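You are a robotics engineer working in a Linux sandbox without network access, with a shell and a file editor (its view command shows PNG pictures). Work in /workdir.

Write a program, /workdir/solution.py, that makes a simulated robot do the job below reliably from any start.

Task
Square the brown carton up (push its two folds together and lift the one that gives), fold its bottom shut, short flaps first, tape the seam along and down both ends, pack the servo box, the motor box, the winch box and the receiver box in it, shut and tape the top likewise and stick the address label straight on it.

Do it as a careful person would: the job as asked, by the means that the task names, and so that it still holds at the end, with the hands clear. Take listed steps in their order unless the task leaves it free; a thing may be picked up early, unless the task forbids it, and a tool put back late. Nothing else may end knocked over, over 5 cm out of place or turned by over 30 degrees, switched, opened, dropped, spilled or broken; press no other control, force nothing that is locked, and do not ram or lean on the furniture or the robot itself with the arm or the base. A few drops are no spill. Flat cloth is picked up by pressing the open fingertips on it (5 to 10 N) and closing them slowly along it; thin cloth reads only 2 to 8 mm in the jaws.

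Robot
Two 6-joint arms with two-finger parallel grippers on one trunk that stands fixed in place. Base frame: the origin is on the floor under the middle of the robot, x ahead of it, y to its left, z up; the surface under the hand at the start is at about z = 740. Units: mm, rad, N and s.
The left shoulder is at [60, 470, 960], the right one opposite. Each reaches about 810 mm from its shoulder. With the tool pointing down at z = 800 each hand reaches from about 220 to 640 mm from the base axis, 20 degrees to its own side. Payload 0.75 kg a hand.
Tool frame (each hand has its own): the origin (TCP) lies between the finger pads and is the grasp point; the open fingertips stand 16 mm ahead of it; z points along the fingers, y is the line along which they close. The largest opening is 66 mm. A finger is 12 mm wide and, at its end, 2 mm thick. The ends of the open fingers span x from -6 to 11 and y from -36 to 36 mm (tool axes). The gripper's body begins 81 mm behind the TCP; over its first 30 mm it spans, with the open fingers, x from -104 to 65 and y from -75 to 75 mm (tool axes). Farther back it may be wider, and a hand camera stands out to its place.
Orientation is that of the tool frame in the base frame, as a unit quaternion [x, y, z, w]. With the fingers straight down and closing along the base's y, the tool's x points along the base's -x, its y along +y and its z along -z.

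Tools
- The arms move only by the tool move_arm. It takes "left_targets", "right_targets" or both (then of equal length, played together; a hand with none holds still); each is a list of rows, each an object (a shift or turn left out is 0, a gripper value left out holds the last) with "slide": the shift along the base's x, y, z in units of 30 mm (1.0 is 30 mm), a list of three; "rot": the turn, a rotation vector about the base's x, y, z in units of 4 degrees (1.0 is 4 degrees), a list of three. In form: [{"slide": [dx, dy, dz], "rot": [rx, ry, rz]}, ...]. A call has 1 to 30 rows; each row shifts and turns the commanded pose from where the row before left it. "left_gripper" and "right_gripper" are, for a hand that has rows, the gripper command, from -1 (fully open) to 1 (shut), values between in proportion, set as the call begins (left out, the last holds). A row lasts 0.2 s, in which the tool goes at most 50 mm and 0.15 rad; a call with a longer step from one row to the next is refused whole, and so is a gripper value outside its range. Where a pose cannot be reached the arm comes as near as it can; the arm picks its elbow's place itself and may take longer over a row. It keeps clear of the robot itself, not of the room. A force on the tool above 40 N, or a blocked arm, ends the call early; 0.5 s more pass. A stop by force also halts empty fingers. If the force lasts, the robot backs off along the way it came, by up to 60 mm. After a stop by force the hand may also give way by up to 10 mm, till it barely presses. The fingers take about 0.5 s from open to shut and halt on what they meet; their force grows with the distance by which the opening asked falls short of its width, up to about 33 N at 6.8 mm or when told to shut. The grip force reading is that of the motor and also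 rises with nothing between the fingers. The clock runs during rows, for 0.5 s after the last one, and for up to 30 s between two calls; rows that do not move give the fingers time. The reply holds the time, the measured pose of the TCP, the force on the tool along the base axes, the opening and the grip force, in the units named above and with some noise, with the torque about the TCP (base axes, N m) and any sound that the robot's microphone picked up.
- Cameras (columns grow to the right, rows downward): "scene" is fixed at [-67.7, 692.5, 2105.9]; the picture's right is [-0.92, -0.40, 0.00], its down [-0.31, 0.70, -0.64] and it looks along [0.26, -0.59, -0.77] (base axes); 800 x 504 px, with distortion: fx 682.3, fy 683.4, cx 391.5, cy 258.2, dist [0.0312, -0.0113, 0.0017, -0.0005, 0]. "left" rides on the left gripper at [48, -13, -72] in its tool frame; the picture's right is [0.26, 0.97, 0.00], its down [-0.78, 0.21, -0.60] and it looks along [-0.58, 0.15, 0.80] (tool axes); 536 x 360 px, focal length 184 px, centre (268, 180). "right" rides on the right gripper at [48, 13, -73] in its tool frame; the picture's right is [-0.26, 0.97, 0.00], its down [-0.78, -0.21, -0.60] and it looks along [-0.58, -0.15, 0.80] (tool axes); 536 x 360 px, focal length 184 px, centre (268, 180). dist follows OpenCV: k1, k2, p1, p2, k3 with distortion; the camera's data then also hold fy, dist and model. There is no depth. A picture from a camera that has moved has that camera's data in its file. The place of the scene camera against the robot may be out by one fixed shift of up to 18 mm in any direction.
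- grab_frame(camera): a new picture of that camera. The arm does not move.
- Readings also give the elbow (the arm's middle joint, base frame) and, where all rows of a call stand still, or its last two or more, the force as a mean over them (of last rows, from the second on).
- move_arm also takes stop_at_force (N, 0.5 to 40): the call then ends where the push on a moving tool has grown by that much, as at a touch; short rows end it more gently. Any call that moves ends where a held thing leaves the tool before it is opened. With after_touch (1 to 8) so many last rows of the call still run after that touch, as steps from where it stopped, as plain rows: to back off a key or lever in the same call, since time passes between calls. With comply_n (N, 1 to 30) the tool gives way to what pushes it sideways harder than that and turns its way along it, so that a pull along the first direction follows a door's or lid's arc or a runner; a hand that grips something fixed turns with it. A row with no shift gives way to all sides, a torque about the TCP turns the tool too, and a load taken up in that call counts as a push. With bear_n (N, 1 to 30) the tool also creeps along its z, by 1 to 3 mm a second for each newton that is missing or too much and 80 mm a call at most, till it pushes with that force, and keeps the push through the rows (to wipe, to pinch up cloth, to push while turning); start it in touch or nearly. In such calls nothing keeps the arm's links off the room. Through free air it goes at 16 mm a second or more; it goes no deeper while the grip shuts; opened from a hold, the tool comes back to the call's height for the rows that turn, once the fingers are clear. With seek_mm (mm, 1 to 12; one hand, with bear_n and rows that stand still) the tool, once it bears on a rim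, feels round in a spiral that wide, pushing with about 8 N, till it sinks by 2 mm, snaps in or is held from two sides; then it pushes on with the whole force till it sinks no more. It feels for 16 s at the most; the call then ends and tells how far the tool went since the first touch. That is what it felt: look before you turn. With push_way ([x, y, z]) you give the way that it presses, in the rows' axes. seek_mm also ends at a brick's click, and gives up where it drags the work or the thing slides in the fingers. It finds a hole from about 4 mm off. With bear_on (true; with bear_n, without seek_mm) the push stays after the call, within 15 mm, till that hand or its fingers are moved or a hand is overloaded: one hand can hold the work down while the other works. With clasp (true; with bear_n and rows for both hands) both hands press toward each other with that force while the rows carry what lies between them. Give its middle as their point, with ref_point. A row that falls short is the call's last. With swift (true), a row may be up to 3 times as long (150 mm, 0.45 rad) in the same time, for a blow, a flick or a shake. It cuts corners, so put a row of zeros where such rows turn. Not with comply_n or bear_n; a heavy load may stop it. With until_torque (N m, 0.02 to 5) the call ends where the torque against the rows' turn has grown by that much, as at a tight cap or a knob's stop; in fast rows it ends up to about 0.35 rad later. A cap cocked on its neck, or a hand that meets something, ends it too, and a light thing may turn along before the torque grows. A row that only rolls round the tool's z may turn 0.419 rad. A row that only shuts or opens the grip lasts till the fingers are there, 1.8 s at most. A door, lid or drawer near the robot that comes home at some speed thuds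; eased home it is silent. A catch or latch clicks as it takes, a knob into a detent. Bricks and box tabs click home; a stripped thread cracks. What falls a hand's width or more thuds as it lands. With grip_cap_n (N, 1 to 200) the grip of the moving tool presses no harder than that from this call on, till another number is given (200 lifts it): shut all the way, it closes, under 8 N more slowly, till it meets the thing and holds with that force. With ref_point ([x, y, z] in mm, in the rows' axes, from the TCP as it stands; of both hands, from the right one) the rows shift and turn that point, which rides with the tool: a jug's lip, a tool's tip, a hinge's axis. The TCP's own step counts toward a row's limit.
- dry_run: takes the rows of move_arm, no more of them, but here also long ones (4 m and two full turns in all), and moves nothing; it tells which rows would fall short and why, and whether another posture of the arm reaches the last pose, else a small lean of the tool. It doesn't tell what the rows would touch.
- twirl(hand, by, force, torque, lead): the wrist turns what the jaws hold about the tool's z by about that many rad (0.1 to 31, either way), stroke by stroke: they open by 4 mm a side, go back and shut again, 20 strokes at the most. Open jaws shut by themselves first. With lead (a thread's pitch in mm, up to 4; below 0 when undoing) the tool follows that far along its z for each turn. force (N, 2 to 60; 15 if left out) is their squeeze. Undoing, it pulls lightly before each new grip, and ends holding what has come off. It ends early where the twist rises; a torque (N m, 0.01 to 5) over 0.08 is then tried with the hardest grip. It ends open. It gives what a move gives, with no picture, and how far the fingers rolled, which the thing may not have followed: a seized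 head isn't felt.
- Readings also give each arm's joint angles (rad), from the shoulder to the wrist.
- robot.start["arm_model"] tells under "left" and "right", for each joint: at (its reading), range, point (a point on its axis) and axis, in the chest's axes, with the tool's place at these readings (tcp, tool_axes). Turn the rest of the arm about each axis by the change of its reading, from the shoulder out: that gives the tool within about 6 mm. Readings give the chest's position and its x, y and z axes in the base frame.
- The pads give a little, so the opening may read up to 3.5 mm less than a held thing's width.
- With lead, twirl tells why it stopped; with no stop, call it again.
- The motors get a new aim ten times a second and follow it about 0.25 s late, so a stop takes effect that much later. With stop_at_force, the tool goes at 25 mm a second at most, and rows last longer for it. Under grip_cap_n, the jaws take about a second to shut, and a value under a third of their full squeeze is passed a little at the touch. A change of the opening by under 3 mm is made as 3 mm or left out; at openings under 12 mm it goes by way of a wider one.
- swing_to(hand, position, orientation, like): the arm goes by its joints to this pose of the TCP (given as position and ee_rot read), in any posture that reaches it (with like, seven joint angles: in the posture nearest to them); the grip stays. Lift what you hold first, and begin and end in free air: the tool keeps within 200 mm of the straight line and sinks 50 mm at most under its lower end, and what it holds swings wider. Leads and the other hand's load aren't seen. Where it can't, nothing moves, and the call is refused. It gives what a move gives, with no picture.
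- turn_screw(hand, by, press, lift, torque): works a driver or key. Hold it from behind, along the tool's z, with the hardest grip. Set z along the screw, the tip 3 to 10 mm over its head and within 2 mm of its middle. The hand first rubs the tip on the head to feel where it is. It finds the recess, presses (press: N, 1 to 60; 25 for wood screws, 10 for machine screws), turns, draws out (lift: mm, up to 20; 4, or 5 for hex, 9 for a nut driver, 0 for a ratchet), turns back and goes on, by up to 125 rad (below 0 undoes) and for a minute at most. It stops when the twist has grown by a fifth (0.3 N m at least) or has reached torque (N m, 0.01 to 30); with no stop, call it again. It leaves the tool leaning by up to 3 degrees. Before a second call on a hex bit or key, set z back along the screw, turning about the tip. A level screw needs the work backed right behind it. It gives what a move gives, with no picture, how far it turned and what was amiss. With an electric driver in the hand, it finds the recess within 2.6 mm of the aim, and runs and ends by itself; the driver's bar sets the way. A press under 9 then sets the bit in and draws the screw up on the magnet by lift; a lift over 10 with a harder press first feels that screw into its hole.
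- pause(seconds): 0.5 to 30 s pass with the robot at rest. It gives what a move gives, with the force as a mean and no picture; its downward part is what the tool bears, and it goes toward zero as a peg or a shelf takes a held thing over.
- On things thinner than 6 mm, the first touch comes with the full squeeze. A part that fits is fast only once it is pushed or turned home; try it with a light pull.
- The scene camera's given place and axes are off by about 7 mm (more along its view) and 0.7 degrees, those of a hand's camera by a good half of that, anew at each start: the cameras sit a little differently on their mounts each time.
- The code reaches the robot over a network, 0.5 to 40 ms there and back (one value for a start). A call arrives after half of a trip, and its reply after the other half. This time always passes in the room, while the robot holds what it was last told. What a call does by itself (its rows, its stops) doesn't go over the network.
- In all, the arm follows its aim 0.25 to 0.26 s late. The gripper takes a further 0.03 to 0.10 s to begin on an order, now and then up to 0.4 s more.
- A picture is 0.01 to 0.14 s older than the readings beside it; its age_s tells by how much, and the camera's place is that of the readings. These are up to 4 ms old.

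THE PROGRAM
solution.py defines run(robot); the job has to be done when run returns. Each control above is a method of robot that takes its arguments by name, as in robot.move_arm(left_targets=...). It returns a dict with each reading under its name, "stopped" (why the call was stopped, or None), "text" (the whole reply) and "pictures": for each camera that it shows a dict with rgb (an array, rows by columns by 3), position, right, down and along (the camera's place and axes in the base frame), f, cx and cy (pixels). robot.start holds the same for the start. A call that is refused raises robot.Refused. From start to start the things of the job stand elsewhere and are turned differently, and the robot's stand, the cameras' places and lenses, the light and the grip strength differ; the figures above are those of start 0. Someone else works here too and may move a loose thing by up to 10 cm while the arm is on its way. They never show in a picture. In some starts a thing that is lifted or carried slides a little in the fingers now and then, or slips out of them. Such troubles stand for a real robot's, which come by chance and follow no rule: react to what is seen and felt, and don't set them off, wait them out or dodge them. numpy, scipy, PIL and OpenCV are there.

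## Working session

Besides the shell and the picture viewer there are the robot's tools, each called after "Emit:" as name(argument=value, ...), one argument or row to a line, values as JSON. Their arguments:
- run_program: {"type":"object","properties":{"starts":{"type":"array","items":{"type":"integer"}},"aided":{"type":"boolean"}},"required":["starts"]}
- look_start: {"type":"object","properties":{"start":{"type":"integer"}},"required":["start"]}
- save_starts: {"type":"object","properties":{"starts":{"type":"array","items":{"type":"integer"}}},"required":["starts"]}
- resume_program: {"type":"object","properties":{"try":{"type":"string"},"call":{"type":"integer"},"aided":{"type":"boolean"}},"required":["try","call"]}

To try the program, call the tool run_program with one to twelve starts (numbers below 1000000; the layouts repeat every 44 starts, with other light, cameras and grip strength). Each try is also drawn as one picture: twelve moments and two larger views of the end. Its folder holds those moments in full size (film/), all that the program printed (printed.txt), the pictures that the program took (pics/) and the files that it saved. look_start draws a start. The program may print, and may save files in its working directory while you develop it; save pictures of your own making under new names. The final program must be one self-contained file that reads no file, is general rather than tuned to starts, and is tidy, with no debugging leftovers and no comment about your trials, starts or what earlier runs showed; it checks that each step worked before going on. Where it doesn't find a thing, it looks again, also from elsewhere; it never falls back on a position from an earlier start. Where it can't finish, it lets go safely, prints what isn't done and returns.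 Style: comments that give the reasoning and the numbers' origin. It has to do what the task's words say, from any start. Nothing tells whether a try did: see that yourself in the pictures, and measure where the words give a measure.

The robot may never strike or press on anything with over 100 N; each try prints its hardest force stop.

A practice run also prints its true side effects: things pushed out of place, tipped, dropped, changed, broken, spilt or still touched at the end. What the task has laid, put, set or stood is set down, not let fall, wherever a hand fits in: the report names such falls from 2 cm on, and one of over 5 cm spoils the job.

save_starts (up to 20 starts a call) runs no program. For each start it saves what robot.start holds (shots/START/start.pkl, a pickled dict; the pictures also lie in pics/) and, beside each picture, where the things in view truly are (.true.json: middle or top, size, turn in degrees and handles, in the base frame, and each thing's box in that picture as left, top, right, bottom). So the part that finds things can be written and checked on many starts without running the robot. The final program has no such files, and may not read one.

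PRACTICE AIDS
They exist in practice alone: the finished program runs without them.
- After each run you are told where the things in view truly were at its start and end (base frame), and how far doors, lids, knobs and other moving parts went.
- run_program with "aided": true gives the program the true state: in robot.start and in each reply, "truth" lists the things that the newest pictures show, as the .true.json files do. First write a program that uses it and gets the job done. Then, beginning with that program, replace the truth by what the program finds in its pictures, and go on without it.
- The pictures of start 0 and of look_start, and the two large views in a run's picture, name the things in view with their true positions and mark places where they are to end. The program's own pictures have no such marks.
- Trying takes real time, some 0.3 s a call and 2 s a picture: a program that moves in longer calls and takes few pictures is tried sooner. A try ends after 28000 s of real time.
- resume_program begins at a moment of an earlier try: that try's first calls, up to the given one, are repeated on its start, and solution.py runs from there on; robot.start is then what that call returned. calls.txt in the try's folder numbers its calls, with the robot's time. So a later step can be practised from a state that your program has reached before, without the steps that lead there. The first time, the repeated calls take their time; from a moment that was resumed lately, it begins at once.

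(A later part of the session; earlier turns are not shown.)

Emit:
run_program(
  starts=[1,4,5,7],
  aided=true,
)

```text
start 1: the program ran to its end; ended at 1089 s after 660 calls; force stops 0; side effects: post motor is still touched; picture: runs/104_start1/film.png
truly, at the start (base frame, mm): brown carton middle [395.0, -148.0, 742.0], turned -90.0 degrees; servo box middle [289.0, 159.0, 765.0], turned -96.0 degrees; brown carton inside top [350.0, -148.0, 828.0], turned -90.0 degrees; motor box middle [279.0, 59.0, 769.0], turned -96.0 degrees; winch box middle [382.0, 149.0, 767.0], turned -96.0 degrees; receiver box middle [372.0, 50.0, 761.0], turned -96.0 degrees; address label middle [519.0, 82.0, 815.0], turned -90.0 degrees; goods board middle [331.0, 104.0, 744.0], turned -96.0 degrees; brown carton back wall middle [395.0, -318.0, 752.0], turned to 178.0 degrees (shut 90.0, open 0.0); brown carton back bottom flap middle [301.0, -318.0, 752.0], turned to 0.0 degrees (shut 90.0, open 0.0); brown carton left wall middle [395.0, -113.0, 749.0], turned to 2.0 degrees (shut 90.0, open 0.0); brown carton front bottom flap middle [301.0, -148.0, 742.0], turned to 0.0 degrees (shut 90.0, open 0.0); brown carton left bottom flap middle [305.0, -113.0, 749.0], turned to 0.0 degrees (shut 90.0, open 0.0); brown carton right wall middle [395.0, -353.0, 745.0], turned to 2.0 degrees (shut 90.0, open 0.0); brown carton right bottom flap middle [305.0, -353.0, 745.0], turned to -0.0 degrees (shut 90.0, open 0.0); brown carton back top flap middle [489.0, -318.0, 752.0], turned to 0.0 degrees (shut 90.0, open 0.0)
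truly, at the end (base frame, mm): brown carton middle [342.0, -227.0, 792.0], turned -5.0 degrees; servo box middle [395.0, -316.0, 763.0], turned -5.0 degrees; brown carton inside top [334.0, -313.0, 748.0], turned -5.0 degrees; motor box middle [267.0, 62.0, 769.0], turned -95.0 degrees; winch box middle [382.0, 149.0, 767.0], turned -96.0 degrees; receiver box middle [372.0, 57.0, 761.0], turned -96.0 degrees; address label middle [519.0, 82.0, 815.0], turned -90.0 degrees; goods board middle [331.0, 105.0, 744.0], turned -96.0 degrees; label feeder middle [545.0, 82.0, 777.0], turned -90.0 degrees; brown carton front top flap middle [342.0, -225.0, 886.0], turned to -1.7 degrees (shut 90.0, open 0.0); brown carton front bottom flap middle [338.0, -270.0, 742.0], turned to 90.0 degrees (shut 90.0, open 0.0); brown carton left wall middle [215.0, -302.0, 793.0], turned to 88.5 degrees (shut 90.0, open 0.0); brown carton left bottom flap middle [258.0, -305.0, 746.0], turned to 89.7 degrees (shut 90.0, open 0.0); brown carton left top flap middle [215.0, -302.0, 882.0], turned to 0.0 degrees (shut 90.0, open 0.0); brown carton right bottom flap middle [415.0, -322.0, 746.0], turned to 89.7 degrees (shut 90.0, open 0.0); brown carton back bottom flap middle [334.0, -357.0, 742.0], turned to 89.9 degrees (shut 90.0, open 0.0)
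truly, parts that move: brown carton back wall turns from 90 (shut) to 0 (open) degrees: 178 at the start, 45 to 178 on the way, 91.5 at the end; brown carton back bottom flap turns from 90 (shut) to 0 (open) degrees: 0 at the start, -16.1 to 90.3 on the way, 89.9 at the end; brown carton left wall turns from 90 (shut) to 0 (open) degrees: 2 at the start, 2 to 112.7 on the way, 88.5 at the end; brown carton front bottom flap turns from 90 (shut) to 0 (open) degrees: 0 at the start, -0.6 to 90.3 on the way, 90 at the end; brown carton left bottom flap turns from 90 (shut) to 0 (open) degrees: 0 at the start, -43.9 to 93.7 on the way, 89.7 at the end; brown carton right wall turns from 90 (shut) to 0 (open) degrees: 2 at the start, 2 to 135 on the way, 88.5 at the end; brown carton right bottom flap turns from 90 (shut) to 0 (open) degrees: -0 at the start, -1.6 to 105.3 on the way, 89.7 at the end; brown carton back top flap turns from 90 (shut) to 0 (open) degrees: 0 at the start, 0 to 3.3 on the way, 1.1 at the end
FAILED Abort('too many troubles')

start 4: the program ran to its end; ended at 1317 s after 938 calls; force stops 2, the hardest at 40 N; side effects: post carton front top is still touched; picture: runs/104_start4/film.png
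truly, at the start (base frame, mm): brown carton middle [363.0, -127.0, 742.0], turned -89.0 degrees; servo box middle [291.0, 210.0, 765.0], turned -95.0 degrees; brown carton inside top [319.0, -128.0, 828.0], turned -89.0 degrees; motor box middle [283.0, 110.0, 769.0], turned -95.0 degrees; winch box middle [385.0, 202.0, 767.0], turned -95.0 degrees; receiver box middle [377.0, 102.0, 761.0], turned -95.0 degrees; address label middle [523.0, 144.0, 815.0], turned -87.0 degrees; goods board middle [334.0, 156.0, 744.0], turned -95.0 degrees; brown carton left wall middle [363.0, -92.0, 749.0], turned to 2.0 degrees (shut 90.0, open 0.0); brown carton left bottom flap middle [273.0, -93.0, 749.0], turned to 0.0 degrees (shut 90.0, open 0.0); brown carton front bottom flap middle [270.0, -128.0, 742.0], turned to 0.0 degrees (shut 90.0, open 0.0); label feeder middle [549.0, 146.0, 777.0], turned -87.0 degrees; brown carton left top flap middle [453.0, -91.0, 749.0], turned to 0.0 degrees (shut 90.0, open 0.0); brown carton front top flap middle [457.0, -126.0, 742.0], turned to 0.0 degrees (shut 90.0, open 0.0); brown carton back wall middle [366.0, -297.0, 752.0], turned to 178.0 degrees (shut 90.0, open 0.0); brown carton back bottom flap middle [272.0, -298.0, 752.0], turned to 0.0 degrees (shut 90.0, open 0.0)
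truly, at the end (base frame, mm): brown carton middle [331.0, -79.0, 792.0], turned -11.0 degrees; servo box middle [377.0, -169.0, 763.0], turned -10.0 degrees; winch box middle [378.0, -173.0, 797.0], turned 171.0 degrees; receiver box middle [274.0, -155.0, 799.0], turned -11.0 degrees; address label middle [523.0, 144.0, 815.0], turned -87.0 degrees; brown carton front top flap middle [328.0, -95.0, 883.0], turned to 21.4 degrees (shut 90.0, open 0.0); brown carton left top flap middle [240.0, -148.0, 840.0], turned to 88.3 degrees (shut 90.0, open 0.0); brown carton back top flap middle [304.0, -252.0, 886.0], turned to -1.1 degrees (shut 90.0, open 0.0); brown carton left wall middle [198.0, -141.0, 792.0], turned to 87.7 degrees (shut 90.0, open 0.0); brown carton right top flap middle [395.0, -182.0, 848.0], turned to 77.7 degrees (shut 90.0, open 0.0); brown carton front bottom flap middle [322.0, -121.0, 742.0], turned to 89.9 degrees (shut 90.0, open 0.0); brown carton back wall middle [304.0, -251.0, 792.0], turned to 92.3 degrees (shut 90.0, open 0.0); brown carton right bottom flap middle [394.0, -182.0, 745.0], turned to 89.7 degrees (shut 90.0, open 0.0); brown carton right wall middle [437.0, -188.0, 792.0], turned to 87.7 degrees (shut 90.0, open 0.0); goods board middle [333.0, 157.0, 744.0], turned -95.0 degrees; red tape gun middle [459.0, -484.0, 769.0], turned -5.0 degrees
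truly, parts that move: brown carton left wall turns from 90 (shut) to 0 (open) degrees: 2 at the start, 2 to 111.4 on the way, 87.7 at the end; brown carton left bottom flap turns from 90 (shut) to 0 (open) degrees: 0 at the start, -30.7 to 98 on the way, 89.7 at the end; brown carton front bottom flap turns from 90 (shut) to 0 (open) degrees: 0 at the start, -1.6 to 90.3 on the way, 89.9 at the end; brown carton left top flap turns from 90 (shut) to 0 (open) degrees: 0 at the start, 0 to 100.5 on the way, 88.3 at the end; brown carton front top flap turns from 90 (shut) to 0 (open) degrees: 0 at the start, -17.6 to 38 on the way, 21.4 at the end; brown carton back wall turns from 90 (shut) to 0 (open) degrees: 178 at the start, 45 to 178 on the way, 92.3 at the end; brown carton back bottom flap turns from 90 (shut) to 0 (open) degrees: 0 at the start, -15 to 90.3 on the way, 89.9 at the end; brown carton back top flap turns from 90 (shut) to 0 (open) degrees: 0 at the start, -1.5 to 2.6 on the way, -1.1 at the end
FAILED Abort('too many troubles')

start 5: the program ran to its end; ended at 1169 s after 818 calls; force stops 1, the hardest at 40 N; side effects: none; picture: runs/104_start5/film.png
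truly, at the start (base frame, mm): brown carton middle [395.0, -198.0, 742.0], turned -90.0 degrees; servo box middle [293.0, 107.0, 765.0], turned -90.0 degrees; brown carton inside top [350.0, -198.0, 828.0], turned -90.0 degrees; motor box middle [293.0, 7.0, 769.0], turned -90.0 degrees; winch box middle [387.0, 107.0, 767.0], turned -90.0 degrees; receiver box middle [387.0, 7.0, 761.0], turned -90.0 degrees; address label middle [519.0, 32.0, 815.0], turned -90.0 degrees; goods board middle [340.0, 57.0, 744.0], turned -90.0 degrees; label feeder middle [545.0, 32.0, 777.0], turned -90.0 degrees; brown carton left bottom flap middle [305.0, -163.0, 749.0], turned to 0.0 degrees (shut 90.0, open 0.0); brown carton left wall middle [395.0, -163.0, 749.0], turned to 2.0 degrees (shut 90.0, open 0.0); brown carton front bottom flap middle [301.0, -198.0, 742.0], turned to 0.0 degrees (shut 90.0, open 0.0); brown carton left top flap middle [485.0, -163.0, 749.0], turned to 0.0 degrees (shut 90.0, open 0.0); brown carton back bottom flap middle [301.0, -368.0, 752.0], turned to 0.0 degrees (shut 90.0, open 0.0); brown carton front top flap middle [489.0, -198.0, 742.0], turned to 0.0 degrees (shut 90.0, open 0.0); brown carton back wall middle [395.0, -368.0, 752.0], turned to 178.0 degrees (shut 90.0, open 0.0)
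truly, at the end (base frame, mm): brown carton middle [410.0, -140.0, 792.0], turned -38.0 degrees; address label middle [384.0, -173.0, 846.0], turned -127.0 degrees; red tape gun middle [416.0, -601.0, 769.0], turned 11.0 degrees; brown carton back top flap middle [331.0, -244.0, 843.0], turned to 89.9 degrees (shut 90.0, open 0.0); brown carton right top flap middle [419.0, -257.0, 839.0], turned to 89.9 degrees (shut 90.0, open 0.0); brown carton back wall middle [305.0, -278.0, 792.0], turned to 90.6 degrees (shut 90.0, open 0.0); brown carton right wall middle [454.0, -284.0, 792.0], turned to 89.4 degrees (shut 90.0, open 0.0); brown carton front top flap middle [384.0, -174.0, 843.0], turned to 90.2 degrees (shut 90.0, open 0.0); brown carton left top flap middle [296.0, -160.0, 839.0], turned to 89.9 degrees (shut 90.0, open 0.0)
truly, parts that move: brown carton left bottom flap turns from 90 (shut) to 0 (open) degrees: 0 at the start, -42.9 to 93.9 on the way, 89.7 at the end; brown carton left wall turns from 90 (shut) to 0 (open) degrees: 2 at the start, 2 to 114.7 on the way, 89.4 at the end; brown carton front bottom flap turns from 90 (shut) to 0 (open) degrees: 0 at the start, -1.5 to 90.3 on the way, 90 at the end; brown carton left top flap turns from 90 (shut) to 0 (open) degrees: 0 at the start, 0 to 90.1 on the way, 89.9 at the end; brown carton back bottom flap turns from 90 (shut) to 0 (open) degrees: 0 at the start, -16.6 to 90.3 on the way, 90 at the end; brown carton front top flap turns from 90 (shut) to 0 (open) degrees: 0 at the start, -16 to 90.3 on the way, 90.2 at the end; brown carton back wall turns from 90 (shut) to 0 (open) degrees: 178 at the start, 45 to 178 on the way, 90.6 at the end; brown carton back top flap turns from 90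 (shut) to 0 (open) degrees: 0 at the start, -0.5 to 90.3 on the way, 89.9 at the end
DONE

start 7: the program ran to its end; ended at 1484 s after 960 calls; force stops 4, the hardest at 40 N; side effects: none; picture: runs/104_start7/film.png
truly, at the start (base frame, mm): brown carton middle [442.0, -161.0, 742.0], turned -93.0 degrees; servo box middle [386.0, 157.0, 765.0], turned -91.0 degrees; brown carton inside top [397.0, -158.0, 828.0], turned -93.0 degrees; motor box middle [383.0, 57.0, 769.0], turned -91.0 degrees; winch box middle [479.0, 154.0, 767.0], turned -91.0 degrees; receiver box middle [477.0, 55.0, 761.0], turned -91.0 degrees; address label middle [630.0, 86.0, 815.0], turned -91.0 degrees; brown carton front bottom flap middle [348.0, -155.0, 742.0], turned to 0.0 degrees (shut 90.0, open 0.0); brown carton back bottom flap middle [338.0, -325.0, 752.0], turned to 0.0 degrees (shut 90.0, open 0.0); brown carton left bottom flap middle [354.0, -121.0, 749.0], turned to 0.0 degrees (shut 90.0, open 0.0); brown carton back wall middle [431.0, -331.0, 752.0], turned to 178.0 degrees (shut 90.0, open 0.0); brown carton left wall middle [444.0, -126.0, 749.0], turned to 2.0 degrees (shut 90.0, open 0.0); goods board middle [431.0, 106.0, 744.0], turned -91.0 degrees; brown carton front top flap middle [535.0, -167.0, 742.0], turned to 0.0 degrees (shut 90.0, open 0.0); brown carton left top flap middle [534.0, -131.0, 749.0], turned to 0.0 degrees (shut 90.0, open 0.0); brown carton back top flap middle [525.0, -336.0, 752.0], turned to 0.0 degrees (shut 90.0, open 0.0)
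truly, at the end (base frame, mm): brown carton middle [492.0, -164.0, 915.0], turned -92.0 degrees; servo box middle [386.0, 157.0, 765.0], turned -91.0 degrees; motor box middle [383.0, 57.0, 769.0], turned -91.0 degrees; winch box middle [480.0, 155.0, 767.0], turned -91.0 degrees; receiver box middle [479.0, 63.0, 761.0], turned -91.0 degrees; address label middle [630.0, 86.0, 815.0], turned -91.0 degrees; brown carton right top flap middle [399.0, -273.0, 828.0], turned to 15.7 degrees (shut 90.0, open 0.0); brown carton right wall middle [487.0, -288.0, 828.0], turned to 88.0 degrees (shut 90.0, open 0.0); red tape gun middle [539.0, -557.0, 769.0], turned 3.0 degrees; brown carton front top flap middle [398.0, -160.0, 916.0], turned to -0.7 degrees (shut 90.0, open 0.0)
truly, parts that move: brown carton front bottom flap turns from 90 (shut) to 0 (open) degrees: 0 at the start, -0.8 to 90.3 on the way, 90 at the end; brown carton back bottom flap turns from 90 (shut) to 0 (open) degrees: 0 at the start, -16 to 90.3 on the way, 89.6 at the end; brown carton left bottom flap turns from 90 (shut) to 0 (open) degrees: 0 at the start, -40.5 to 99 on the way, 89.7 at the end; brown carton back wall turns from 90 (shut) to 0 (open) degrees: 178 at the start, 45 to 178 on the way, 92 at the end; brown carton left wall turns from 90 (shut) to 0 (open) degrees: 2 at the start, 2 to 135 on the way, 88 at the end; brown carton front top flap turns from 90 (shut) to 0 (open) degrees: 0 at the start, -8.6 to 4.6 on the way, -0.7 at the end; brown carton left top flap turns from 90 (shut) to 0 (open) degrees: 0 at the start, 0 to 1.1 on the way, 1 at the end; brown carton back top flap turns from 90 (shut) to 0 (open) degrees: 0 at the start, -1.3 to 2.1 on the way, 1.2 at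 the end
FAILED Abort('too many troubles')
```

```bash
cd /workdir; python lg.py 104/1; python lg.py 104/4
```

```text
##### 104_start1
== 0 stage 0
gauge [-5,0,0] b maxerr 3
== 38 stage 1
40 crack_carton 21 0; 68 open_carton
 97 slr 310/84%/1.4 l[388,-244,824] y6 W74 | err[0,-6,-2] y-2 W1
97 tip_up bottom [352,-186]
 112 slr 406/95%/1.8 b[347,-191,876] y10 W75 bb-4 | err[-14,4,-3] y-6 W0 T[-1. -0.1 0.1]
== 112 stage 2
 115 slr 406/95%/1.7 b[346,-191,876] y10 W75 bb-5 | err[-14,3,-3] y-6 W0 T[-1. -0.1 0.1]
115 shift_carton [352,-165]; 133 square_up [352,-165]; 133 draw_square [352,-165]; 153 crease_short; 168 fold_shorts; 184 fold_first_long; 200 fold_second_long
216 hold_seam; 229 take_gun
     right room 0 (37, 14, -146) slack 213 q5 -0.6
249 run_tape
>>260 r 265 r 266 r 267 r 268 r 280 rr 281 r 289 r 290 r 291 snap
304 put_gun_back
 306 gun sr 141/79%/2.6 [221,-58,1178] y-30 held[55,-13,-8][0,7,5] | err[2,-2,0] y-4
     right room 0 (76, 58, -86) slack 227 q5 -1.5
     right room 0 (75, 59, -84) slack 229 q5 -1.5
326 check_tape
 329 l 112/65%/2.0! b[350,-158,876] y54 W88 fb90 lb90 bb90 rb90 | err[-2,-2,-1] y0 W-0
== 341 stage 3
344 slide_shut [366,-168]; 360 lay_down [381,-168]; 397 tip_up top [331,-309]
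== 412 stage 4
 413 servo s 16/100%/5.1! [284,157,765] y-5 | err[0,-1,0] y1
 416 servo sr 42/74%/3.2! [284,159,765] y-6 | err[0,0,0] y0
 416 hunt servo sr 24/42%/15.4! [284,159,765] y-6 | err[0,0,0] y0 1s
419 pack_box servo box; 443 pack_box servo box
     right room 3 (-5, 22, -180) slack 272 q5 1.0
== 473 stage 5
 476 motor slr 37/68%/2.9! [274,56,769] y-6 | err[0,-2,0] y0
 476 hunt motor slr 37/68%/3.0! [274,57,769] y-5 | err[0,-2,0] y1 1s
 479 motor slrr 60/50%/2.8! [274,57,769] y-5 | err[0,-2,0] y1
 479 hunt motor slrr 60/52%/2.9! [274,57,769] y-5 | err[0,-2,0] y1 2s
 479 motor slrr 60/50%/2.8! [274,57,769] y-5 | err[0,-2,0] y1
 481 motor slrrl 97/69%/1.9! [274,57,769] y-6 | err[0,-2,0] y-0
 481 hunt motor slrrl 97/70%/1.7! [274,57,769] y-7 | err[0,-2,0] y-1 2s
 481 motor slrrl 97/69%/1.9! [274,57,769] y-6 | err[0,-2,0] y-0
 483 motor slrrlr 126/69%/1.7! [274,57,769] y-6 | err[0,-1,0] y-0
 483 hunt motor slrrlr 126/70%/1.5! [274,57,769] y-7 | err[0,-1,0] y-1 2s
 483 motor slrrlr 126/69%/1.7! [274,57,769] y-6 | err[0,-1,0] y-0
 485 hunt motor slrrlrl 153/76%/1.6 [275,58,771] y-6 | err[0,0,2] y0 2s
485 pack_box motor box
  !!496 pack_box: Trouble('the motor box is not in the jaws') line [855, 836]
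Once more, as the motor box is not in the jaws.
 502 motor s 32/34%/5.4! [274,59,771] y-6 | err[2,0,2] y-0
 502 hunt motor s 26/35%/8.1! [274,59,771] y-6 | err[2,0,2] y0 1s
 502 motor s 32/34%/5.4! [274,59,771] y-6 | err[2,0,2] y-0
 505 hunt motor sr 56/32%/6.3! [274,59,771] y-6 | err[2,0,2] y0 1s
 505 motor sr 61/31%/4.5! [274,59,771] y-6 | err[2,0,2] y-0
 507 hunt motor srl 81/59%/2.7! [274,59,771] y-6 | err[2,0,2] y0 1s
 507 motor srl 83/43%/2.9! [274,59,771] y-6 | err[2,0,2] y-0
 509 motor srlr 114/61%/2.4! [273,60,771] y-6 | err[1,1,2] y-0
 509 hunt motor srlr 106/61%/2.2! [273,60,769] y-10 | err[1,1,0] y-4 2s
 509 motor srlr 112/58%/2.2! [273,60,769] y-10 | err[1,1,0] y-4
 511 motor srlrl 139/61%/1.9! [272,59,769] y-8 | err[0,0,0] y-2
 511 hunt motor srlrl 131/69%/2.0! [273,59,771] y-4 | err[1,0,2] y2 2s
 511 motor srlrl 139/67%/2.0! [273,59,771] y-6 | err[1,0,2] y0
 513 motor srlrlr 168/65%/1.9! [273,59,771] y-6 | err[0,0,2] y-0
 513 hunt motor srlrlr 154/67%/1.8! [273,59,771] y-5 | err[1,0,2] y1 4s
 513 motor srlrlr 168/65%/1.9! [273,59,771] y-6 | err[0,0,2] y0
 515 motor srlrlrl 195/70%/1.7! [273,59,771] y-6 | err[1,0,2] y-0
 515 hunt motor srlrlrl 181/71%/1.6! [273,59,771] y-5 | err[0,0,2] y1 5s
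 515 motor srlrlrl 189/69%/1.7! [273,59,771] y-6 | err[1,0,2] y-0
515 pack_box motor box
  !!524 pack_box: Trouble('the motor box is not in the jaws') line [855, 836]
Once more, as the motor box is not in the jaws.
 530 motor s 32/34%/5.6! [272,58,771] y-6 | err[3,-1,2] y-0
 530 hunt motor s 32/38%/7.0! [272,58,771] y-6 | err[3,-1,2] y0 1s
 530 motor s 32/34%/5.6! [272,58,771] y-6 | err[3,-1,2] y-0
 533 hunt motor sr 56/34%/6.1! [272,58,771] y-6 | err[3,-1,2] y0 1s
 533 motor sr 61/30%/4.7! [272,58,771] y-6 | err[3,-1,2] y-0
 535 hunt motor srl 73/53%/2.7! [272,58,771] y-6 | err[3,-1,2] y0 1s
 535 motor srl 83/45%/3.0! [272,58,771] y-6 | err[3,-1,2] y-0
 537 hunt motor srlr 92/64%/2.4! [271,59,771] y-4 | err[1,0,2] y2 2s
 537 motor srlr 107/60%/2.5! [271,59,771] y-4 | err[1,0,2] y2
 539 motor srlrl 138/64%/2.0! [271,59,771] y-6 | err[2,-1,2] y0
 539 hunt motor srlrl 123/68%/1.9! [271,59,771] y-5 | err[2,-1,2] y1 2s
 539 motor srlrl 138/63%/2.0! [271,59,771] y-6 | err[2,-1,2] y0
 541 hunt motor srlrlr 146/65%/1.8! [271,59,771] y-5 | err[2,-1,2] y1 5s
 541 motor srlrlr 156/59%/2.0! [271,59,771] y-5 | err[2,-1,2] y1
 543 motor srlrlrl 183/67%/1.7! [271,60,771] y-6 | err[2,0,2] y0
 543 hunt motor srlrlrl 173/71%/1.7! [270,59,771] y-4 | err[1,0,2] y2 5s
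 543 motor srlrlrl 183/67%/1.7! [271,60,771] y-6 | err[2,0,2] y0
543 pack_box motor box
  !!552 pack_box: Trouble('the motor box is not in the jaws') line [855, 836]
Once more, as the motor box is not in the jaws.
 558 motor s 32/31%/5.7! [269,60,771] y-6 | err[-1,0,2] y0
 558 hunt motor s 32/38%/7.4! [269,60,771] y-6 | err[-1,0,2] y0 1s
 558 motor s 32/31%/5.7! [269,60,771] y-6 | err[-1,0,2] y0
 561 hunt motor sr 48/29%/6.5! [269,60,771] y-6 | err[-1,0,2] y0 1s
 561 motor sr 61/28%/4.7! [269,60,771] y-6 | err[-1,0,2] y0
 563 hunt motor srl 81/54%/2.7! [269,60,771] y-6 | err[-1,0,2] y0 1s
 563 motor srl 83/46%/3.0! [269,60,771] y-6 | err[-1,0,2] y0
 565 hunt motor srlr 99/63%/2.3! [271,60,771] y-4 | err[0,0,2] y2 2s
 565 motor srlr 107/59%/2.4! [271,60,771] y-4 | err[0,0,2] y2
 567 motor srlrl 138/67%/2.0! [271,59,771] y-6 | err[1,0,2] y0
 567 hunt motor srlrl 146/68%/1.8! [270,59,771] y-6 | err[0,0,2] y0 2s
 567 motor srlrl 141/65%/1.9! [270,60,771] y-6 | err[0,0,2] y-0
 569 hunt motor srlrlr 153/67%/1.8! [270,59,771] y-5 | err[0,0,2] y1 5s
 569 motor srlrlr 161/65%/1.9! [271,59,771] y-6 | err[0,0,2] y0
 571 motor srlrlrl 188/70%/1.7! [271,59,771] y-6 | err[1,0,2] y-0
 571 hunt motor srlrlrl 196/70%/1.5! [270,60,771] y-6 | err[0,0,2] y0 5s
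 571 motor srlrlrl 183/69%/1.7! [271,60,771] y-6 | err[1,0,2] y-0
571 pack_box motor box
  !!579 pack_box: Trouble('the motor box is not in the jaws') line [855, 836]
Once more, as the motor box is not in the jaws.
 585 motor s 32/34%/5.6! [270,59,771] y-6 | err[3,0,2] y-0
 585 hunt motor s 22/23%/9.5! [270,59,771] y-6 | err[3,0,2] y0 1s
 588 motor sr 61/30%/4.6! [270,59,771] y-6 | err[3,0,2] y-0
 588 hunt motor sr 48/31%/6.6! [270,59,771] y-6 | err[3,0,2] y0 1s
 588 motor sr 61/30%/4.6! [270,59,771] y-6 | err[3,0,2] y-0
 590 hunt motor srl 80/51%/2.6! [270,59,771] y-6 | err[3,0,2] y0 1s
 590 motor srl 83/43%/3.0! [270,59,771] y-6 | err[3,0,2] y-0
 592 hunt motor srlr 99/64%/2.3! [268,60,771] y-4 | err[0,1,2] y2 2s
 592 motor srlr 107/59%/2.5! [268,60,771] y-4 | err[0,1,2] y2
 594 motor srlrl 133/66%/2.1! [268,60,771] y-5 | err[1,0,2] y1
 594 hunt motor srlrl 118/69%/2.1! [268,60,771] y-3 | err[1,0,2] y3 2s
 594 motor srlrl 133/66%/2.1! [268,60,771] y-5 | err[1,0,2] y1
 596 motor srlrlr 156/62%/2.0! [268,60,771] y-6 | err[1,0,2] y0
 596 hunt motor srlrlr 141/69%/1.9! [268,60,771] y-3 | err[1,0,2] y3 5s
 596 motor srlrlr 156/62%/2.0! [268,60,771] y-5 | err[1,0,2] y1
 598 motor srlrlrl 183/66%/1.7! [268,60,771] y-6 | err[1,0,2] y0
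 598 hunt motor srlrlrl 174/72%/1.7! [267,60,771] y-3 | err[0,0,2] y3 6s
 598 motor srlrlrl 183/67%/1.7! [268,60,771] y-5 | err[1,0,2] y1
598 pack_box motor box
  !!605 pack_box: Trouble('the motor box is not in the jaws') line [855, 836]
Once more, as the motor box is not in the jaws.
 611 motor s 32/34%/5.7! [267,59,771] y-6 | err[2,-1,2] y0
 611 hunt motor s 32/38%/7.2! [267,59,771] y-6 | err[2,-1,2] y0 1s
 611 motor s 32/34%/5.7! [267,59,771] y-6 | err[2,-1,2] y0
 614 hunt motor sr 48/31%/6.4! [267,59,771] y-6 | err[2,-1,2] y0 1s
 614 motor sr 61/28%/4.7! [267,59,771] y-6 | err[2,-1,2] y0
 616 hunt motor srl 84/55%/2.6! [267,59,771] y-6 | err[2,-1,2] y0 1s
 616 motor srl 83/43%/3.0! [267,59,771] y-6 | err[2,-1,2] y0
 618 hunt motor srlr 110/59%/2.1! [267,59,771] y-6 | err[2,-1,2] y0 2s
 618 motor srlr 107/56%/2.4! [267,59,771] y-6 | err[2,-1,2] y0
 620 motor srlrl 133/65%/2.0! [266,60,771] y-6 | err[1,0,2] y0
 620 hunt motor srlrl 123/71%/2.1! [266,60,771] y-2 | err[1,0,2] y4 2s
 620 motor srlrl 133/65%/2.0! [266,60,771] y-5 | err[1,0,2] y1
 622 hunt motor srlrlr 141/67%/1.9! [266,61,771] y-3 | err[1,0,2] y3 5s
 622 motor srlrlr 156/63%/1.9! [266,61,771] y-5 | err[1,0,2] y1
 624 motor srlrlrl 183/64%/1.7! [266,61,771] y-6 | err[0,0,2] y0
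 624 hunt motor srlrlrl 173/70%/1.8! [265,61,771] y-2 | err[0,0,2] y4 6s
 624 motor srlrlrl 183/64%/1.7! [265,61,771] y-5 | err[0,0,2] y1
624 pack_box motor box
  !!631 pack_box: Trouble('the motor box is not in the jaws') line [855, 836]
Once more, as the motor box is not in the jaws.
 637 motor s 32/31%/5.7! [265,60,771] y-6 | err[2,0,2] y0
 637 hunt motor s 32/38%/7.4! [265,60,771] y-6 | err[2,0,2] y0 1s
 637 motor s 32/31%/5.7! [265,60,771] y-6 | err[2,0,2] y0
 640 hunt motor sr 48/31%/6.5! [265,60,771] y-6 | err[2,0,2] y0 1s
 640 motor sr 61/30%/4.9! [265,60,771] y-6 | err[2,0,2] y0
 642 hunt motor srl 87/52%/2.4! [265,60,771] y-6 | err[2,0,2] y0 1s
 642 motor srl 83/43%/3.0! [265,60,771] y-6 | err[2,0,2] y0
 644 hunt motor srlr 92/66%/2.3! [264,61,771] y-3 | err[1,0,2] y3 2s
 644 motor srlr 99/63%/2.4! [264,61,771] y-4 | err[1,0,2] y2
 646 motor srlrl 133/63%/2.0! [264,60,771] y-5 | err[1,-1,2] y1
 646 hunt motor srlrl 123/71%/1.9! [264,60,771] y-3 | err[1,-1,2] y3 2s
 646 motor srlrl 125/66%/2.0! [264,60,771] y-5 | err[1,-1,2] y1
 648 hunt motor srlrlr 146/67%/1.8! [264,60,771] y-3 | err[1,-1,2] y3 4s
 648 motor srlrlr 148/64%/1.9! [264,60,771] y-4 | err[1,-1,2] y2
 650 motor srlrlrl 183/68%/1.7! [264,60,771] y-5 | err[1,0,2] y1
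 650 hunt motor srlrlrl 173/72%/1.7! [263,60,771] y-2 | err[0,-1,2] y4 5s
 650 motor srlrlrl 175/70%/1.7! [264,60,771] y-5 | err[0,0,2] y1
650 pack_box motor box
  !!660 pack_box: Trouble('the motor box is not in the jaws') line [855, 836]
Once more, as the motor box is not in the jaws.
FAILED Abort('too many troubles') 20 min cpu 185
##### 104_start4
== 0 stage 0
gauge [1,-3,0] b maxerr 4
== 38 stage 1
40 crack_carton 21 0; 65 open_carton
 92 slr 252/93%/1.8 l[358,-207,824] y1 W75 | err[-2,-8,-1] y3 W1
92 tip_up bottom [352,-140]
== 108 stage 2
111 shift_carton [352,-140]; 128 square_up [352,-140]; 128 draw_square [352,-140]; 155 crease_short; 171 fold_shorts
 184 slr 200/75%/1.5! b[346,-134,876] y53 W90 fb-4 lb83 bb-7 rb86 | err[-1,2,-1] y0 W0
186 fold_first_long; 200 fold_second_long; 215 hold_seam; 230 take_gun
     right room 0 (51, 9, -122) slack 242 q5 -0.7
 247 gun sr 143/79%/2.7 [449,-484,948] y-23 held[47,-18,-9][0,10,1] | err[-5,2,0] y-1
247 run_tape
 253 gun slr 158/71%/2.5! [616,-306,937] y145 held[47,-18,-8][-1,10,1] | err[1,-1,3] y1
>>257 r 261 r 267 r 268 r 269 r 280 rr 281 r 286 r 287 r 288 snap
300 put_gun_back
 302 gun sr 150/81%/2.7 [222,-35,1176] y-14 held[54,-12,-5][-1,7,7] | err[1,0,3] y-5
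     right room 0 (75, 59, -88) slack 258 q5 -1.4
 309 gun slr 183/66%/2.6! [453,-485,952] y-23 held[53,-16,-7][-1,7,3] | err[-5,2,0] y-1
     right room 0 (75, 60, -84) slack 258 q5 -1.4
 318 gun slr 172/86%/1.4 [456,-484,769] y-5 | err[-5,2,0] y-0
 321 slr 210/76%/1.8 b[358,-130,876] y56 W88 fb86 lb85 bb55 rb87 | err[-1,1,-1] y0 W0 bb=90
321 check_tape
== 338 stage 3
341 slide_shut [375,-118]; 358 lay_down [390,-118]
>>391 stopped in row 1 (left hand): the force on the tool passed its limit at 40 N (the readings are  L[-6,5,-1] R[0,-1,0]
 399 slr 250/4%/5.5! l[391,-117,827] y5 W88 fb90 lb90 bb90 rb90 | err[-67,59,-1] y8 W0 rt=15
 399 hunt slr 201/67%/1.9! l[459,-175,827] y-1 W88 fb90 lb90 bb90 rb90 | err[2,2,-1] y2 W0 rt=15 1s
399 tip_up top [340,-266]
== 416 stage 4
 418 servo sr 14/79%/5.3! [293,207,765] y-5 | err[0,-1,0] y-0
421 pack_box servo box; 446 pack_box servo box
== 477 stage 5
480 pack_box motor box
     right room 6 (173, 32, 0) slack 152 q5 1.7
== 511 stage 6
513 pack_box winch box; 537 pack_box winch box
     right room 6 (-7, 22, -180) slack 219 q5 1.1
== 569 stage 7
572 pack_box receiver box
 581 receiver slr 94/73%/2.1! [379,103,761] y-5 | err[0,4,0] y-0
     right room 5 (173, 32, 0) slack 134 q5 1.8
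 593 receiver slr 54/74%/3.2! [321,-261,1009] y83 held[5,0,7] | err[-6,1,-3] y-0
== 601 stage 8
604 shift_carton [352,-140]; 625 fold_shorts
 639 slr 174/70%/1.9! t[351,-134,794] y49 W88 lt77 rt88 | err[-1,2,2] y0 W0
641 fold_first_long
     left room 3 (-40, 100, -4) slack 206 q5 -1.5
     left room 1 (-40, 100, -4) slack 206 q5 -1.5
Once more, as a flap has not stayed down.
 671 s 77/82%/3.9 t[334,-140,794] y56 W89 ft55 lt87 rt88 | err[-4,-3,2] y4 W1 ft=14 rt=72
674 fold_shorts
 687 slr 248/74%/1.5! t[334,-142,794] y56 W88 ft15 lt90 rt71 | err[-1,1,2] y-1 W0
696 fold_first_long
     left room -5 (-24, 55, -163) slack 93 q5 -0.9
  !!697 fold_first_long: Trouble('the left hand has no room for its next step') line [368]
Once more, as the left hand has no room for its next step.
 704 s 77/77%/3.9 t[327,-142,794] y56 W88 ft55 lt88 rt87 | err[-1,2,2] y-1 W0 ft=14 rt=72
706 shift_carton [352,-140]; 720 fold_shorts
 728 slr 237/73%/1.5! t[351,-138,794] y50 W88 ft14 lt90 rt71 | err[-1,1,2] y0 W1
 736 slr 137/70%/1.9! t[352,-137,794] y50 W88 ft14 lt90 rt88 | err[0,2,2] y0 W1
738 fold_first_long
     left room 3 (-42, 100, 14) slack 206 q5 -1.5
 755 slr 280/73%/1.6! t[350,-141,794] y51 W89 ft35 lt89 rt87 | err[-2,-1,2] y0 W1
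 755 hunt slr 273/81%/1.3 t[350,-140,794] y50 W88 ft35 lt89 rt86 | err[-1,0,2] y0 W1 0s
Once more, as a flap has not stayed down.
 763 s 77/87%/3.9 t[342,-152,794] y57 W88 ft55 lt89 rt85 | err[-4,-3,2] y3 W1 ft=18 rt=76
766 fold_shorts
 775 slr 237/68%/1.4! t[342,-154,794] y57 W88 ft19 lt90 rt77 | err[-1,1,2] y-1 W0
 783 slr 125/65%/1.9! t[342,-152,794] y57 W88 ft18 lt89 rt87 | err[-1,2,2] y0 W0
785 fold_first_long
     left room -4 (-36, 100, 18) slack 190 q5 -1.5
 795 slr 150/73%/1.8! t[342,-153,794] y58 W88 ft18 lt98 rt99 | err[0,1,2] y0 W0
Once more, as a flap has not stayed down.
 815 s 75/88%/3.9 t[340,-152,794] y59 W89 ft55 lt90 rt84 | err[-1,3,2] y0 W1 ft=18 rt=76
818 shift_carton [352,-140]; 832 fold_shorts
 842 slr 213/70%/1.4! t[351,-137,794] y49 W88 ft19 lt89 rt76 | err[-1,1,2] y0 W0
852 fold_first_long
     left room 3 (-44, 99, 19) slack 206 q5 -1.5
 865 slr 258/73%/1.6! t[349,-139,794] y49 W89 ft35 lt90 rt86 | err[-1,-1,2] y0 W1
 865 hunt slr 280/75%/1.2! t[350,-139,794] y49 W89 ft36 lt90 rt86 | err[-1,0,2] y-1 W1 0s
 865 slr 275/75%/1.6! t[350,-139,794] y49 W88 ft35 lt90 rt86 | err[-1,-1,2] y0 W1
Once more, as a flap has not stayed down.
 876 s 84/76%/3.9 t[341,-150,794] y57 W89 ft18 lt89 bt28 rt86 | err[-7,-5,2] y5 W1 bt=-1 rt=77
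878 fold_shorts
 896 slr 133/71%/2.0! t[342,-150,794] y57 W88 ft19 lt90 rt88 | err[0,2,2] y0 W0
898 fold_first_long
     left room -4 (-37, 99, 19) slack 194 q5 -1.5
 908 slr 151/69%/1.8! t[340,-151,794] y58 W89 ft19 lt98 rt101 | err[-1,1,2] y1 W1
 917 slr 276/68%/1.6! t[340,-153,794] y57 W88 ft28 lt90 rt84 | err[-1,0,2] y0 W0
 917 hunt slr 288/80%/1.3 t[341,-153,794] y57 W88 ft29 lt86 bt-8 rt84 | err[0,1,2] y0 W0 0s
 917 slr 286/79%/1.6 t[342,-152,794] y57 W89 ft29 lt86 bt-9 rt84 | err[0,1,2] y0 W1 bt=-1
Once more, as a flap has not stayed down.
 925 s 77/88%/3.9 t[342,-149,794] y57 W89 ft55 lt86 rt84 | err[-1,3,2] y0 W1 ft=19 rt=77
 928 sr 194/79%/2.0 t[345,-152,794] y57 W89 ft51 lt86 rt84 | err[1,0,2] y-1 W1 ft=19 rt=77
928 fold_first_long
     left room -5 (-4, 68, 56) slack 83 q5 1.4
>>932 stopped in row 2 (left hand): the force on the tool passed its limit at 40 N (the readings are  L[0,-1,3] R[-2,1,-2]
 935 slr 232/15%/3.5! t[345,-152,794] y57 W89 ft51 lt86 rt84 | err[26,15,2] y-22 W1 ft=21
 938 hunt slr 254/75%/1.3! t[320,-168,794] y78 W88 ft45 lt86 rt84 | err[1,0,2] y0 W1 ft=21 0s
     left room -11 (-7, 79, 23) slack 42 q5 1.5
  !!938 fold_first_long: Trouble('the left hand has no room for its next step') line [368]
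Once more, as the left hand has no room for its next step.
FAILED Abort('too many troubles') 24 min cpu 111
```

```bash
cd /workdir; python lg.py 104/5; python lg.py 104/7
```

```text
##### 104_start5
== 0 stage 0
gauge [3,4,0] bo maxerr 3
== 38 stage 1
40 crack_carton 21 0; 66 open_carton; 96 tip_up bottom [352,-229]
== 110 stage 2
113 shift_carton [352,-210]; 131 square_up [352,-210]; 131 draw_square [352,-210]; 150 crease_short; 165 shift_carton [352,-210]; 182 fold_shorts; 198 fold_first_long
217 fold_second_long; 232 hold_seam; 245 take_gun
     right room 0 (10, 12, 180) slack 183 q5 -0.6
 261 gun sr 177/66%/2.6! [420,-610,944] y-21 held[46,-18,-5][0,6,1] | err[2,0,-1] y-1
261 run_tape
 267 gun slr 161/66%/2.4! [608,-398,935] y143 held[46,-17,-5][0,7,1] | err[4,0,1] y1
>>272 rr 278 r 279 r 280 r 281 r 293 rr 294 r 299 rr 300 r 301 snap
313 put_gun_back
 315 gun sr 178/72%/2.3! [229,-113,1180] y-30 held[50,-14,-4][0,6,5] | err[1,-3,2] y1
     right room 0 (74, 59, -86) slack 200 q5 -1.6
 322 gun slr 144/69%/2.9! [420,-618,953] y-29 held[50,-16,-12][0,12,3] | err[1,-1,-1] y0
     right room 0 (82, 59, -80) slack 183 q5 -1.7
332 check_tape
 335 l 112/65%/2.0! b[360,-213,876] y54 W89 fb90 lb90 bb90 rb90 | err[-1,-1,-1] y1 W-0
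== 347 stage 3
350 slide_shut [380,-211]; 366 lay_down [395,-211]; 406 tip_up top [345,-359]
== 420 stage 4
421 pack_box servo box
     right room 6 (-6, 22, -180) slack 283 q5 0.9
== 455 stage 5
 458 motor slr 34/97%/4.1! [293,15,769] y2 | err[-1,-2,0] y-1
 461 motor slrr 57/74%/3.1! [293,16,769] y3 | err[-1,-2,0] y0
 461 hunt motor slrr 57/74%/2.4! [293,16,769] y4 | err[-1,-2,0] y1 2s
463 pack_box motor box
== 489 stage 6
491 pack_box winch box
== 521 stage 7
523 pack_box receiver box
 553 receiver slr 28/100%/3.1 [295,-353,805] y85 | err[2,-2,6] y0
== 553 stage 8
556 shift_carton [352,-210]; 570 fold_shorts
 583 slr 176/73%/1.7! t[353,-210,794] y49 W90 lt77 rt84 | err[-1,0,2] y1 W1
585 fold_first_long
     left room 3 (-40, 100, 177) slack 140 q5 1.4
     left room 3 (-41, 100, -3) slack 140 q5 -1.4
607 fold_second_long; 623 hold_seam; 640 take_gun
     right room 0 (12, 12, 180) slack 183 q5 -0.6
 655 gun sr 177/66%/2.6! [420,-610,946] y-20 held[47,-18,-5][0,6,1] | err[2,0,-1] y-0
655 run_tape
     right room -3 (49, 95, 39) slack 163 q5 -1.3
 660 gun slr 173/65%/2.3! [607,-394,855] y144 held[48,-17,-5][0,6,1] | err[3,-1,1] y1
>>663 r 664 rsnaprr 669 r 670 r 671 r 672 r 686 r 687 rr 693 r 694 rr 696 snap
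706 put_gun_back
 708 gun sr 197/73%/2.2! [228,-106,1102] y-39 held[51,-14,-5][0,7,5] | err[1,-4,1] y-3
     right room 0 (75, 59, -86) slack 198 q5 -1.6
 715 gun sr 176/68%/2.4! [421,-611,950] y-24 held[50,-16,-7][0,7,2] | err[1,0,-1] y0
     right room 0 (76, 59, -83) slack 197 q5 -1.6
727 check_tape
== 738 stage 9
 744 feeder slr 183/86%/2.0 [527,38,815] y1 | err[5,2,0] y1
744 take_label
 752 feeder slr 226/84%/2.1 [529,37,815] y0 | err[8,1,0] y0
>>758 stopped in row 12 (left hand): the force on the tool passed its limit at 40 N (the readings are L[-12,11,4] R[0,0,0]
761 stick_label
 773 loose rs 110/96%/2.3 [358,-155,952] y-34 held[-13,0,2] | err[-35,21,37] y1
790 press_on
The label lies 1 mm from the middle of its flap and 0 degrees from straight.
DONE 23 min cpu 83
##### 104_start7
== 0 stage 0
gauge [-2,1,0] b maxerr 2
== 38 stage 1
40 crack_carton 21 0; 61 open_carton
 92 slr 390/91%/1.5 l[420,-242,825] y-2 W78 | err[0,-8,-1] y-3 W0
92 tip_up bottom [425,-183]
== 107 stage 2
110 shift_carton [425,-160]; 123 square_up [425,-160]; 123 draw_square [425,-160]; 141 crease_short; 154 fold_shorts; 169 fold_first_long; 182 fold_second_long
196 hold_seam; 209 take_gun
     right room 0 (25, 13, -161) slack 134 q5 -0.7
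223 run_tape
 230 slr 200/79%/1.9 b[425,-149,876] y56 W88 fb81 lb88 bb88 rb86 | err[0,2,-1] y0 W-1 fb=90
>>234 r 239 r 242 r 243 r
  !!245 run_tape: Trouble('the roller has jammed') line [580]
Once more, as the roller has jammed.
>>246 r
246 put_gun_back
 248 gun sr 172/73%/2.6! [435,-146,1112] y24 held[62,-17,-1][-1,5,1] | err[3,2,3] y-89
     right room 0 (73, 60, -84) slack 158 q5 -1.5
>>249 snap
     right room 0 (70, 58, -86) slack 166 q5 -1.5
 272 s 150/93%/3.2 b[424,-150,876] y55 W88 fb78 lb88 bb85 rb86 | err[-1,0,-1] y1 W0 fb=90
 275 sr 239/95%/1.6 b[426,-150,876] y55 W89 fb78 lb88 bb82 rb86 | err[1,0,-1] y0 W0 fb=90 bb=90
275 check_tape; 291 hold_seam; 302 take_gun
     right room 0 (24, 13, -161) slack 122 q5 -0.7
 319 gun slr 218/73%/2.2! [537,-559,945] y-21 held[47,-17,-5][1,7,1] | err[-2,2,-1] y1
319 run_tape
>>330 r 334 r 339 r 340 r 341 r 349 rr 350 r 356 snap
375 put_gun_back
 377 gun sr 145/54%/3.0! [291,-66,1185] y-36 held[47,-17,-6][0,7,1] | err[1,-5,15] y-8
     right room 0 (76, 59, -82) slack 149 q5 -1.6
     right room 0 (51, 59, -95) slack 197 q5 -1.2
396 check_tape; 415 hold_seam; 426 take_gun
     right room 0 (24, 13, -161) slack 124 q5 -0.7
441 run_tape
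>>448 stopped in row 5 (right hand): the force on the tool passed its limit at 40 N (the readings are L[-1,2,4] R[-14,0,-1]
!!448 run_tape: Trouble('the right hand was stopped or lost its hold') line [569]
Once more, as the right hand was stopped or lost its hold.
449 put_gun_back
 452 gun slr 224/72%/2.0! [676,-313,1002] y152 held[47,-17,-6][0,7,0] | err[1,-1,3] y1
     right room 0 (75, 59, -82) slack 151 q5 -1.5
     right room 0 (72, 58, -84) slack 161 q5 -1.5
476 hold_seam; 489 take_gun
     right room 0 (25, 13, -161) slack 132 q5 -0.7
 507 gun slr 231/74%/2.1! [526,-561,946] y-21 held[47,-17,-4][0,6,1] | err[-1,2,0] y0
507 run_tape
>>513 stopped in row 4 (right hand): the force on the tool passed its limit at 40 N (the readings are L[-4,7,0] R[-14,1,-2]
!!513 run_tape: Trouble('the right hand was stopped or lost its hold') line [569]
Once more, as the right hand was stopped or lost its hold.
514 put_gun_back
 517 gun slr 220/75%/2.1! [695,-331,1001] y152 held[47,-17,-5][-1,8,1] | err[2,0,2] y2
     right room 0 (76, 60, -82) slack 148 q5 -1.6
 523 gun slr 235/72%/2.1! [524,-560,951] y-23 held[47,-17,-4][0,6,1] | err[-1,2,0] y-0
     right room 0 (74, 59, -83) slack 154 q5 -1.5
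540 slide_shut [425,-160]; 558 hold_seam; 572 take_gun
     right room 0 (25, 13, -161) slack 133 q5 -0.7
 586 gun slr 220/74%/2.3! [529,-560,944] y-19 held[50,-18,-4][0,4,1] | err[-1,1,1] y-0
586 run_tape
>>601 r 607 r 608 r 609 r 617 rr 618 r 625 snap
646 put_gun_back
 648 gun sr 143/82%/2.5 [290,-71,1171] y-30 held[63,-12,-5][0,4,6] | err[0,-3,2] y-6
     right room 0 (72, 58, -89) slack 161 q5 -1.5
 656 gun slr 218/68%/2.7! [540,-515,923] y30 held[50,-16,52][-2,-54,3] | err[0,1,0] y-0
     right room 0 (9, 71, -116) slack 209 q5 -0.8
672 check_tape
 675 l 110/68%/2.0! b[442,-172,876] y58 W88 fb90 lb90 bb90 rb90 | err[-3,-1,-1] y1 W-0
691 hold_seam; 702 take_gun
     right room 0 (26, 13, -161) slack 116 q5 -0.7
 718 gun slr 211/75%/2.3! [544,-565,943] y-20 held[47,-17,-4][0,5,1] | err[-1,2,0] y0
718 run_tape
>>731 r 734 r 740 r 741 r 742 r 755 rr 756 r 762 snap
781 put_gun_back
 783 gun sr 138/64%/2.9! [306,-91,1175] y-32 held[57,-12,-6][0,5,7] | err[-2,-3,5] y-8
     right room 0 (74, 59, -89) slack 156 q5 -1.5
     right room 0 (37, 61, -102) slack 201 q5 -1.0
802 check_tape
The tape on the carton's bottom could not be seen to be whole.
== 822 stage 3
825 slide_shut [468,-165]; 844 lay_down [483,-165]
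>>860 stopped in row 1 (left hand): the force on the tool passed its limit at 40 N (the readings are  L[1,0,2] R[1,0,-1]
  !!861 lay_down: Trouble('a flap is not in the jaws') line [724, 165]
Once more, as a flap is not in the jaws.
869 lay_down [483,-165]
>>882 stopped in row 1 (left hand): the force on the tool passed its limit at 40 N (the readings are  L[-2,7,0] R[2,0,0]
  !!883 lay_down: Trouble('a flap is not in the jaws') line [724, 165]
Once more, as a flap is not in the jaws.
893 slide_shut [468,-165]; 911 lay_down [483,-165]; 954 tip_up top [430,-313]
  !!955 tip_up: Trouble('the right arm has no posture for its next step') line [194]
Once more, as the right arm has no posture for its next step.
960 tip_up top [430,-313]
  !!960 tip_up: Trouble('the right arm has no posture for its next step') line [194]
Once more, as the right arm has no posture for its next step.
FAILED Abort('too many troubles') 28 min cpu 83
```

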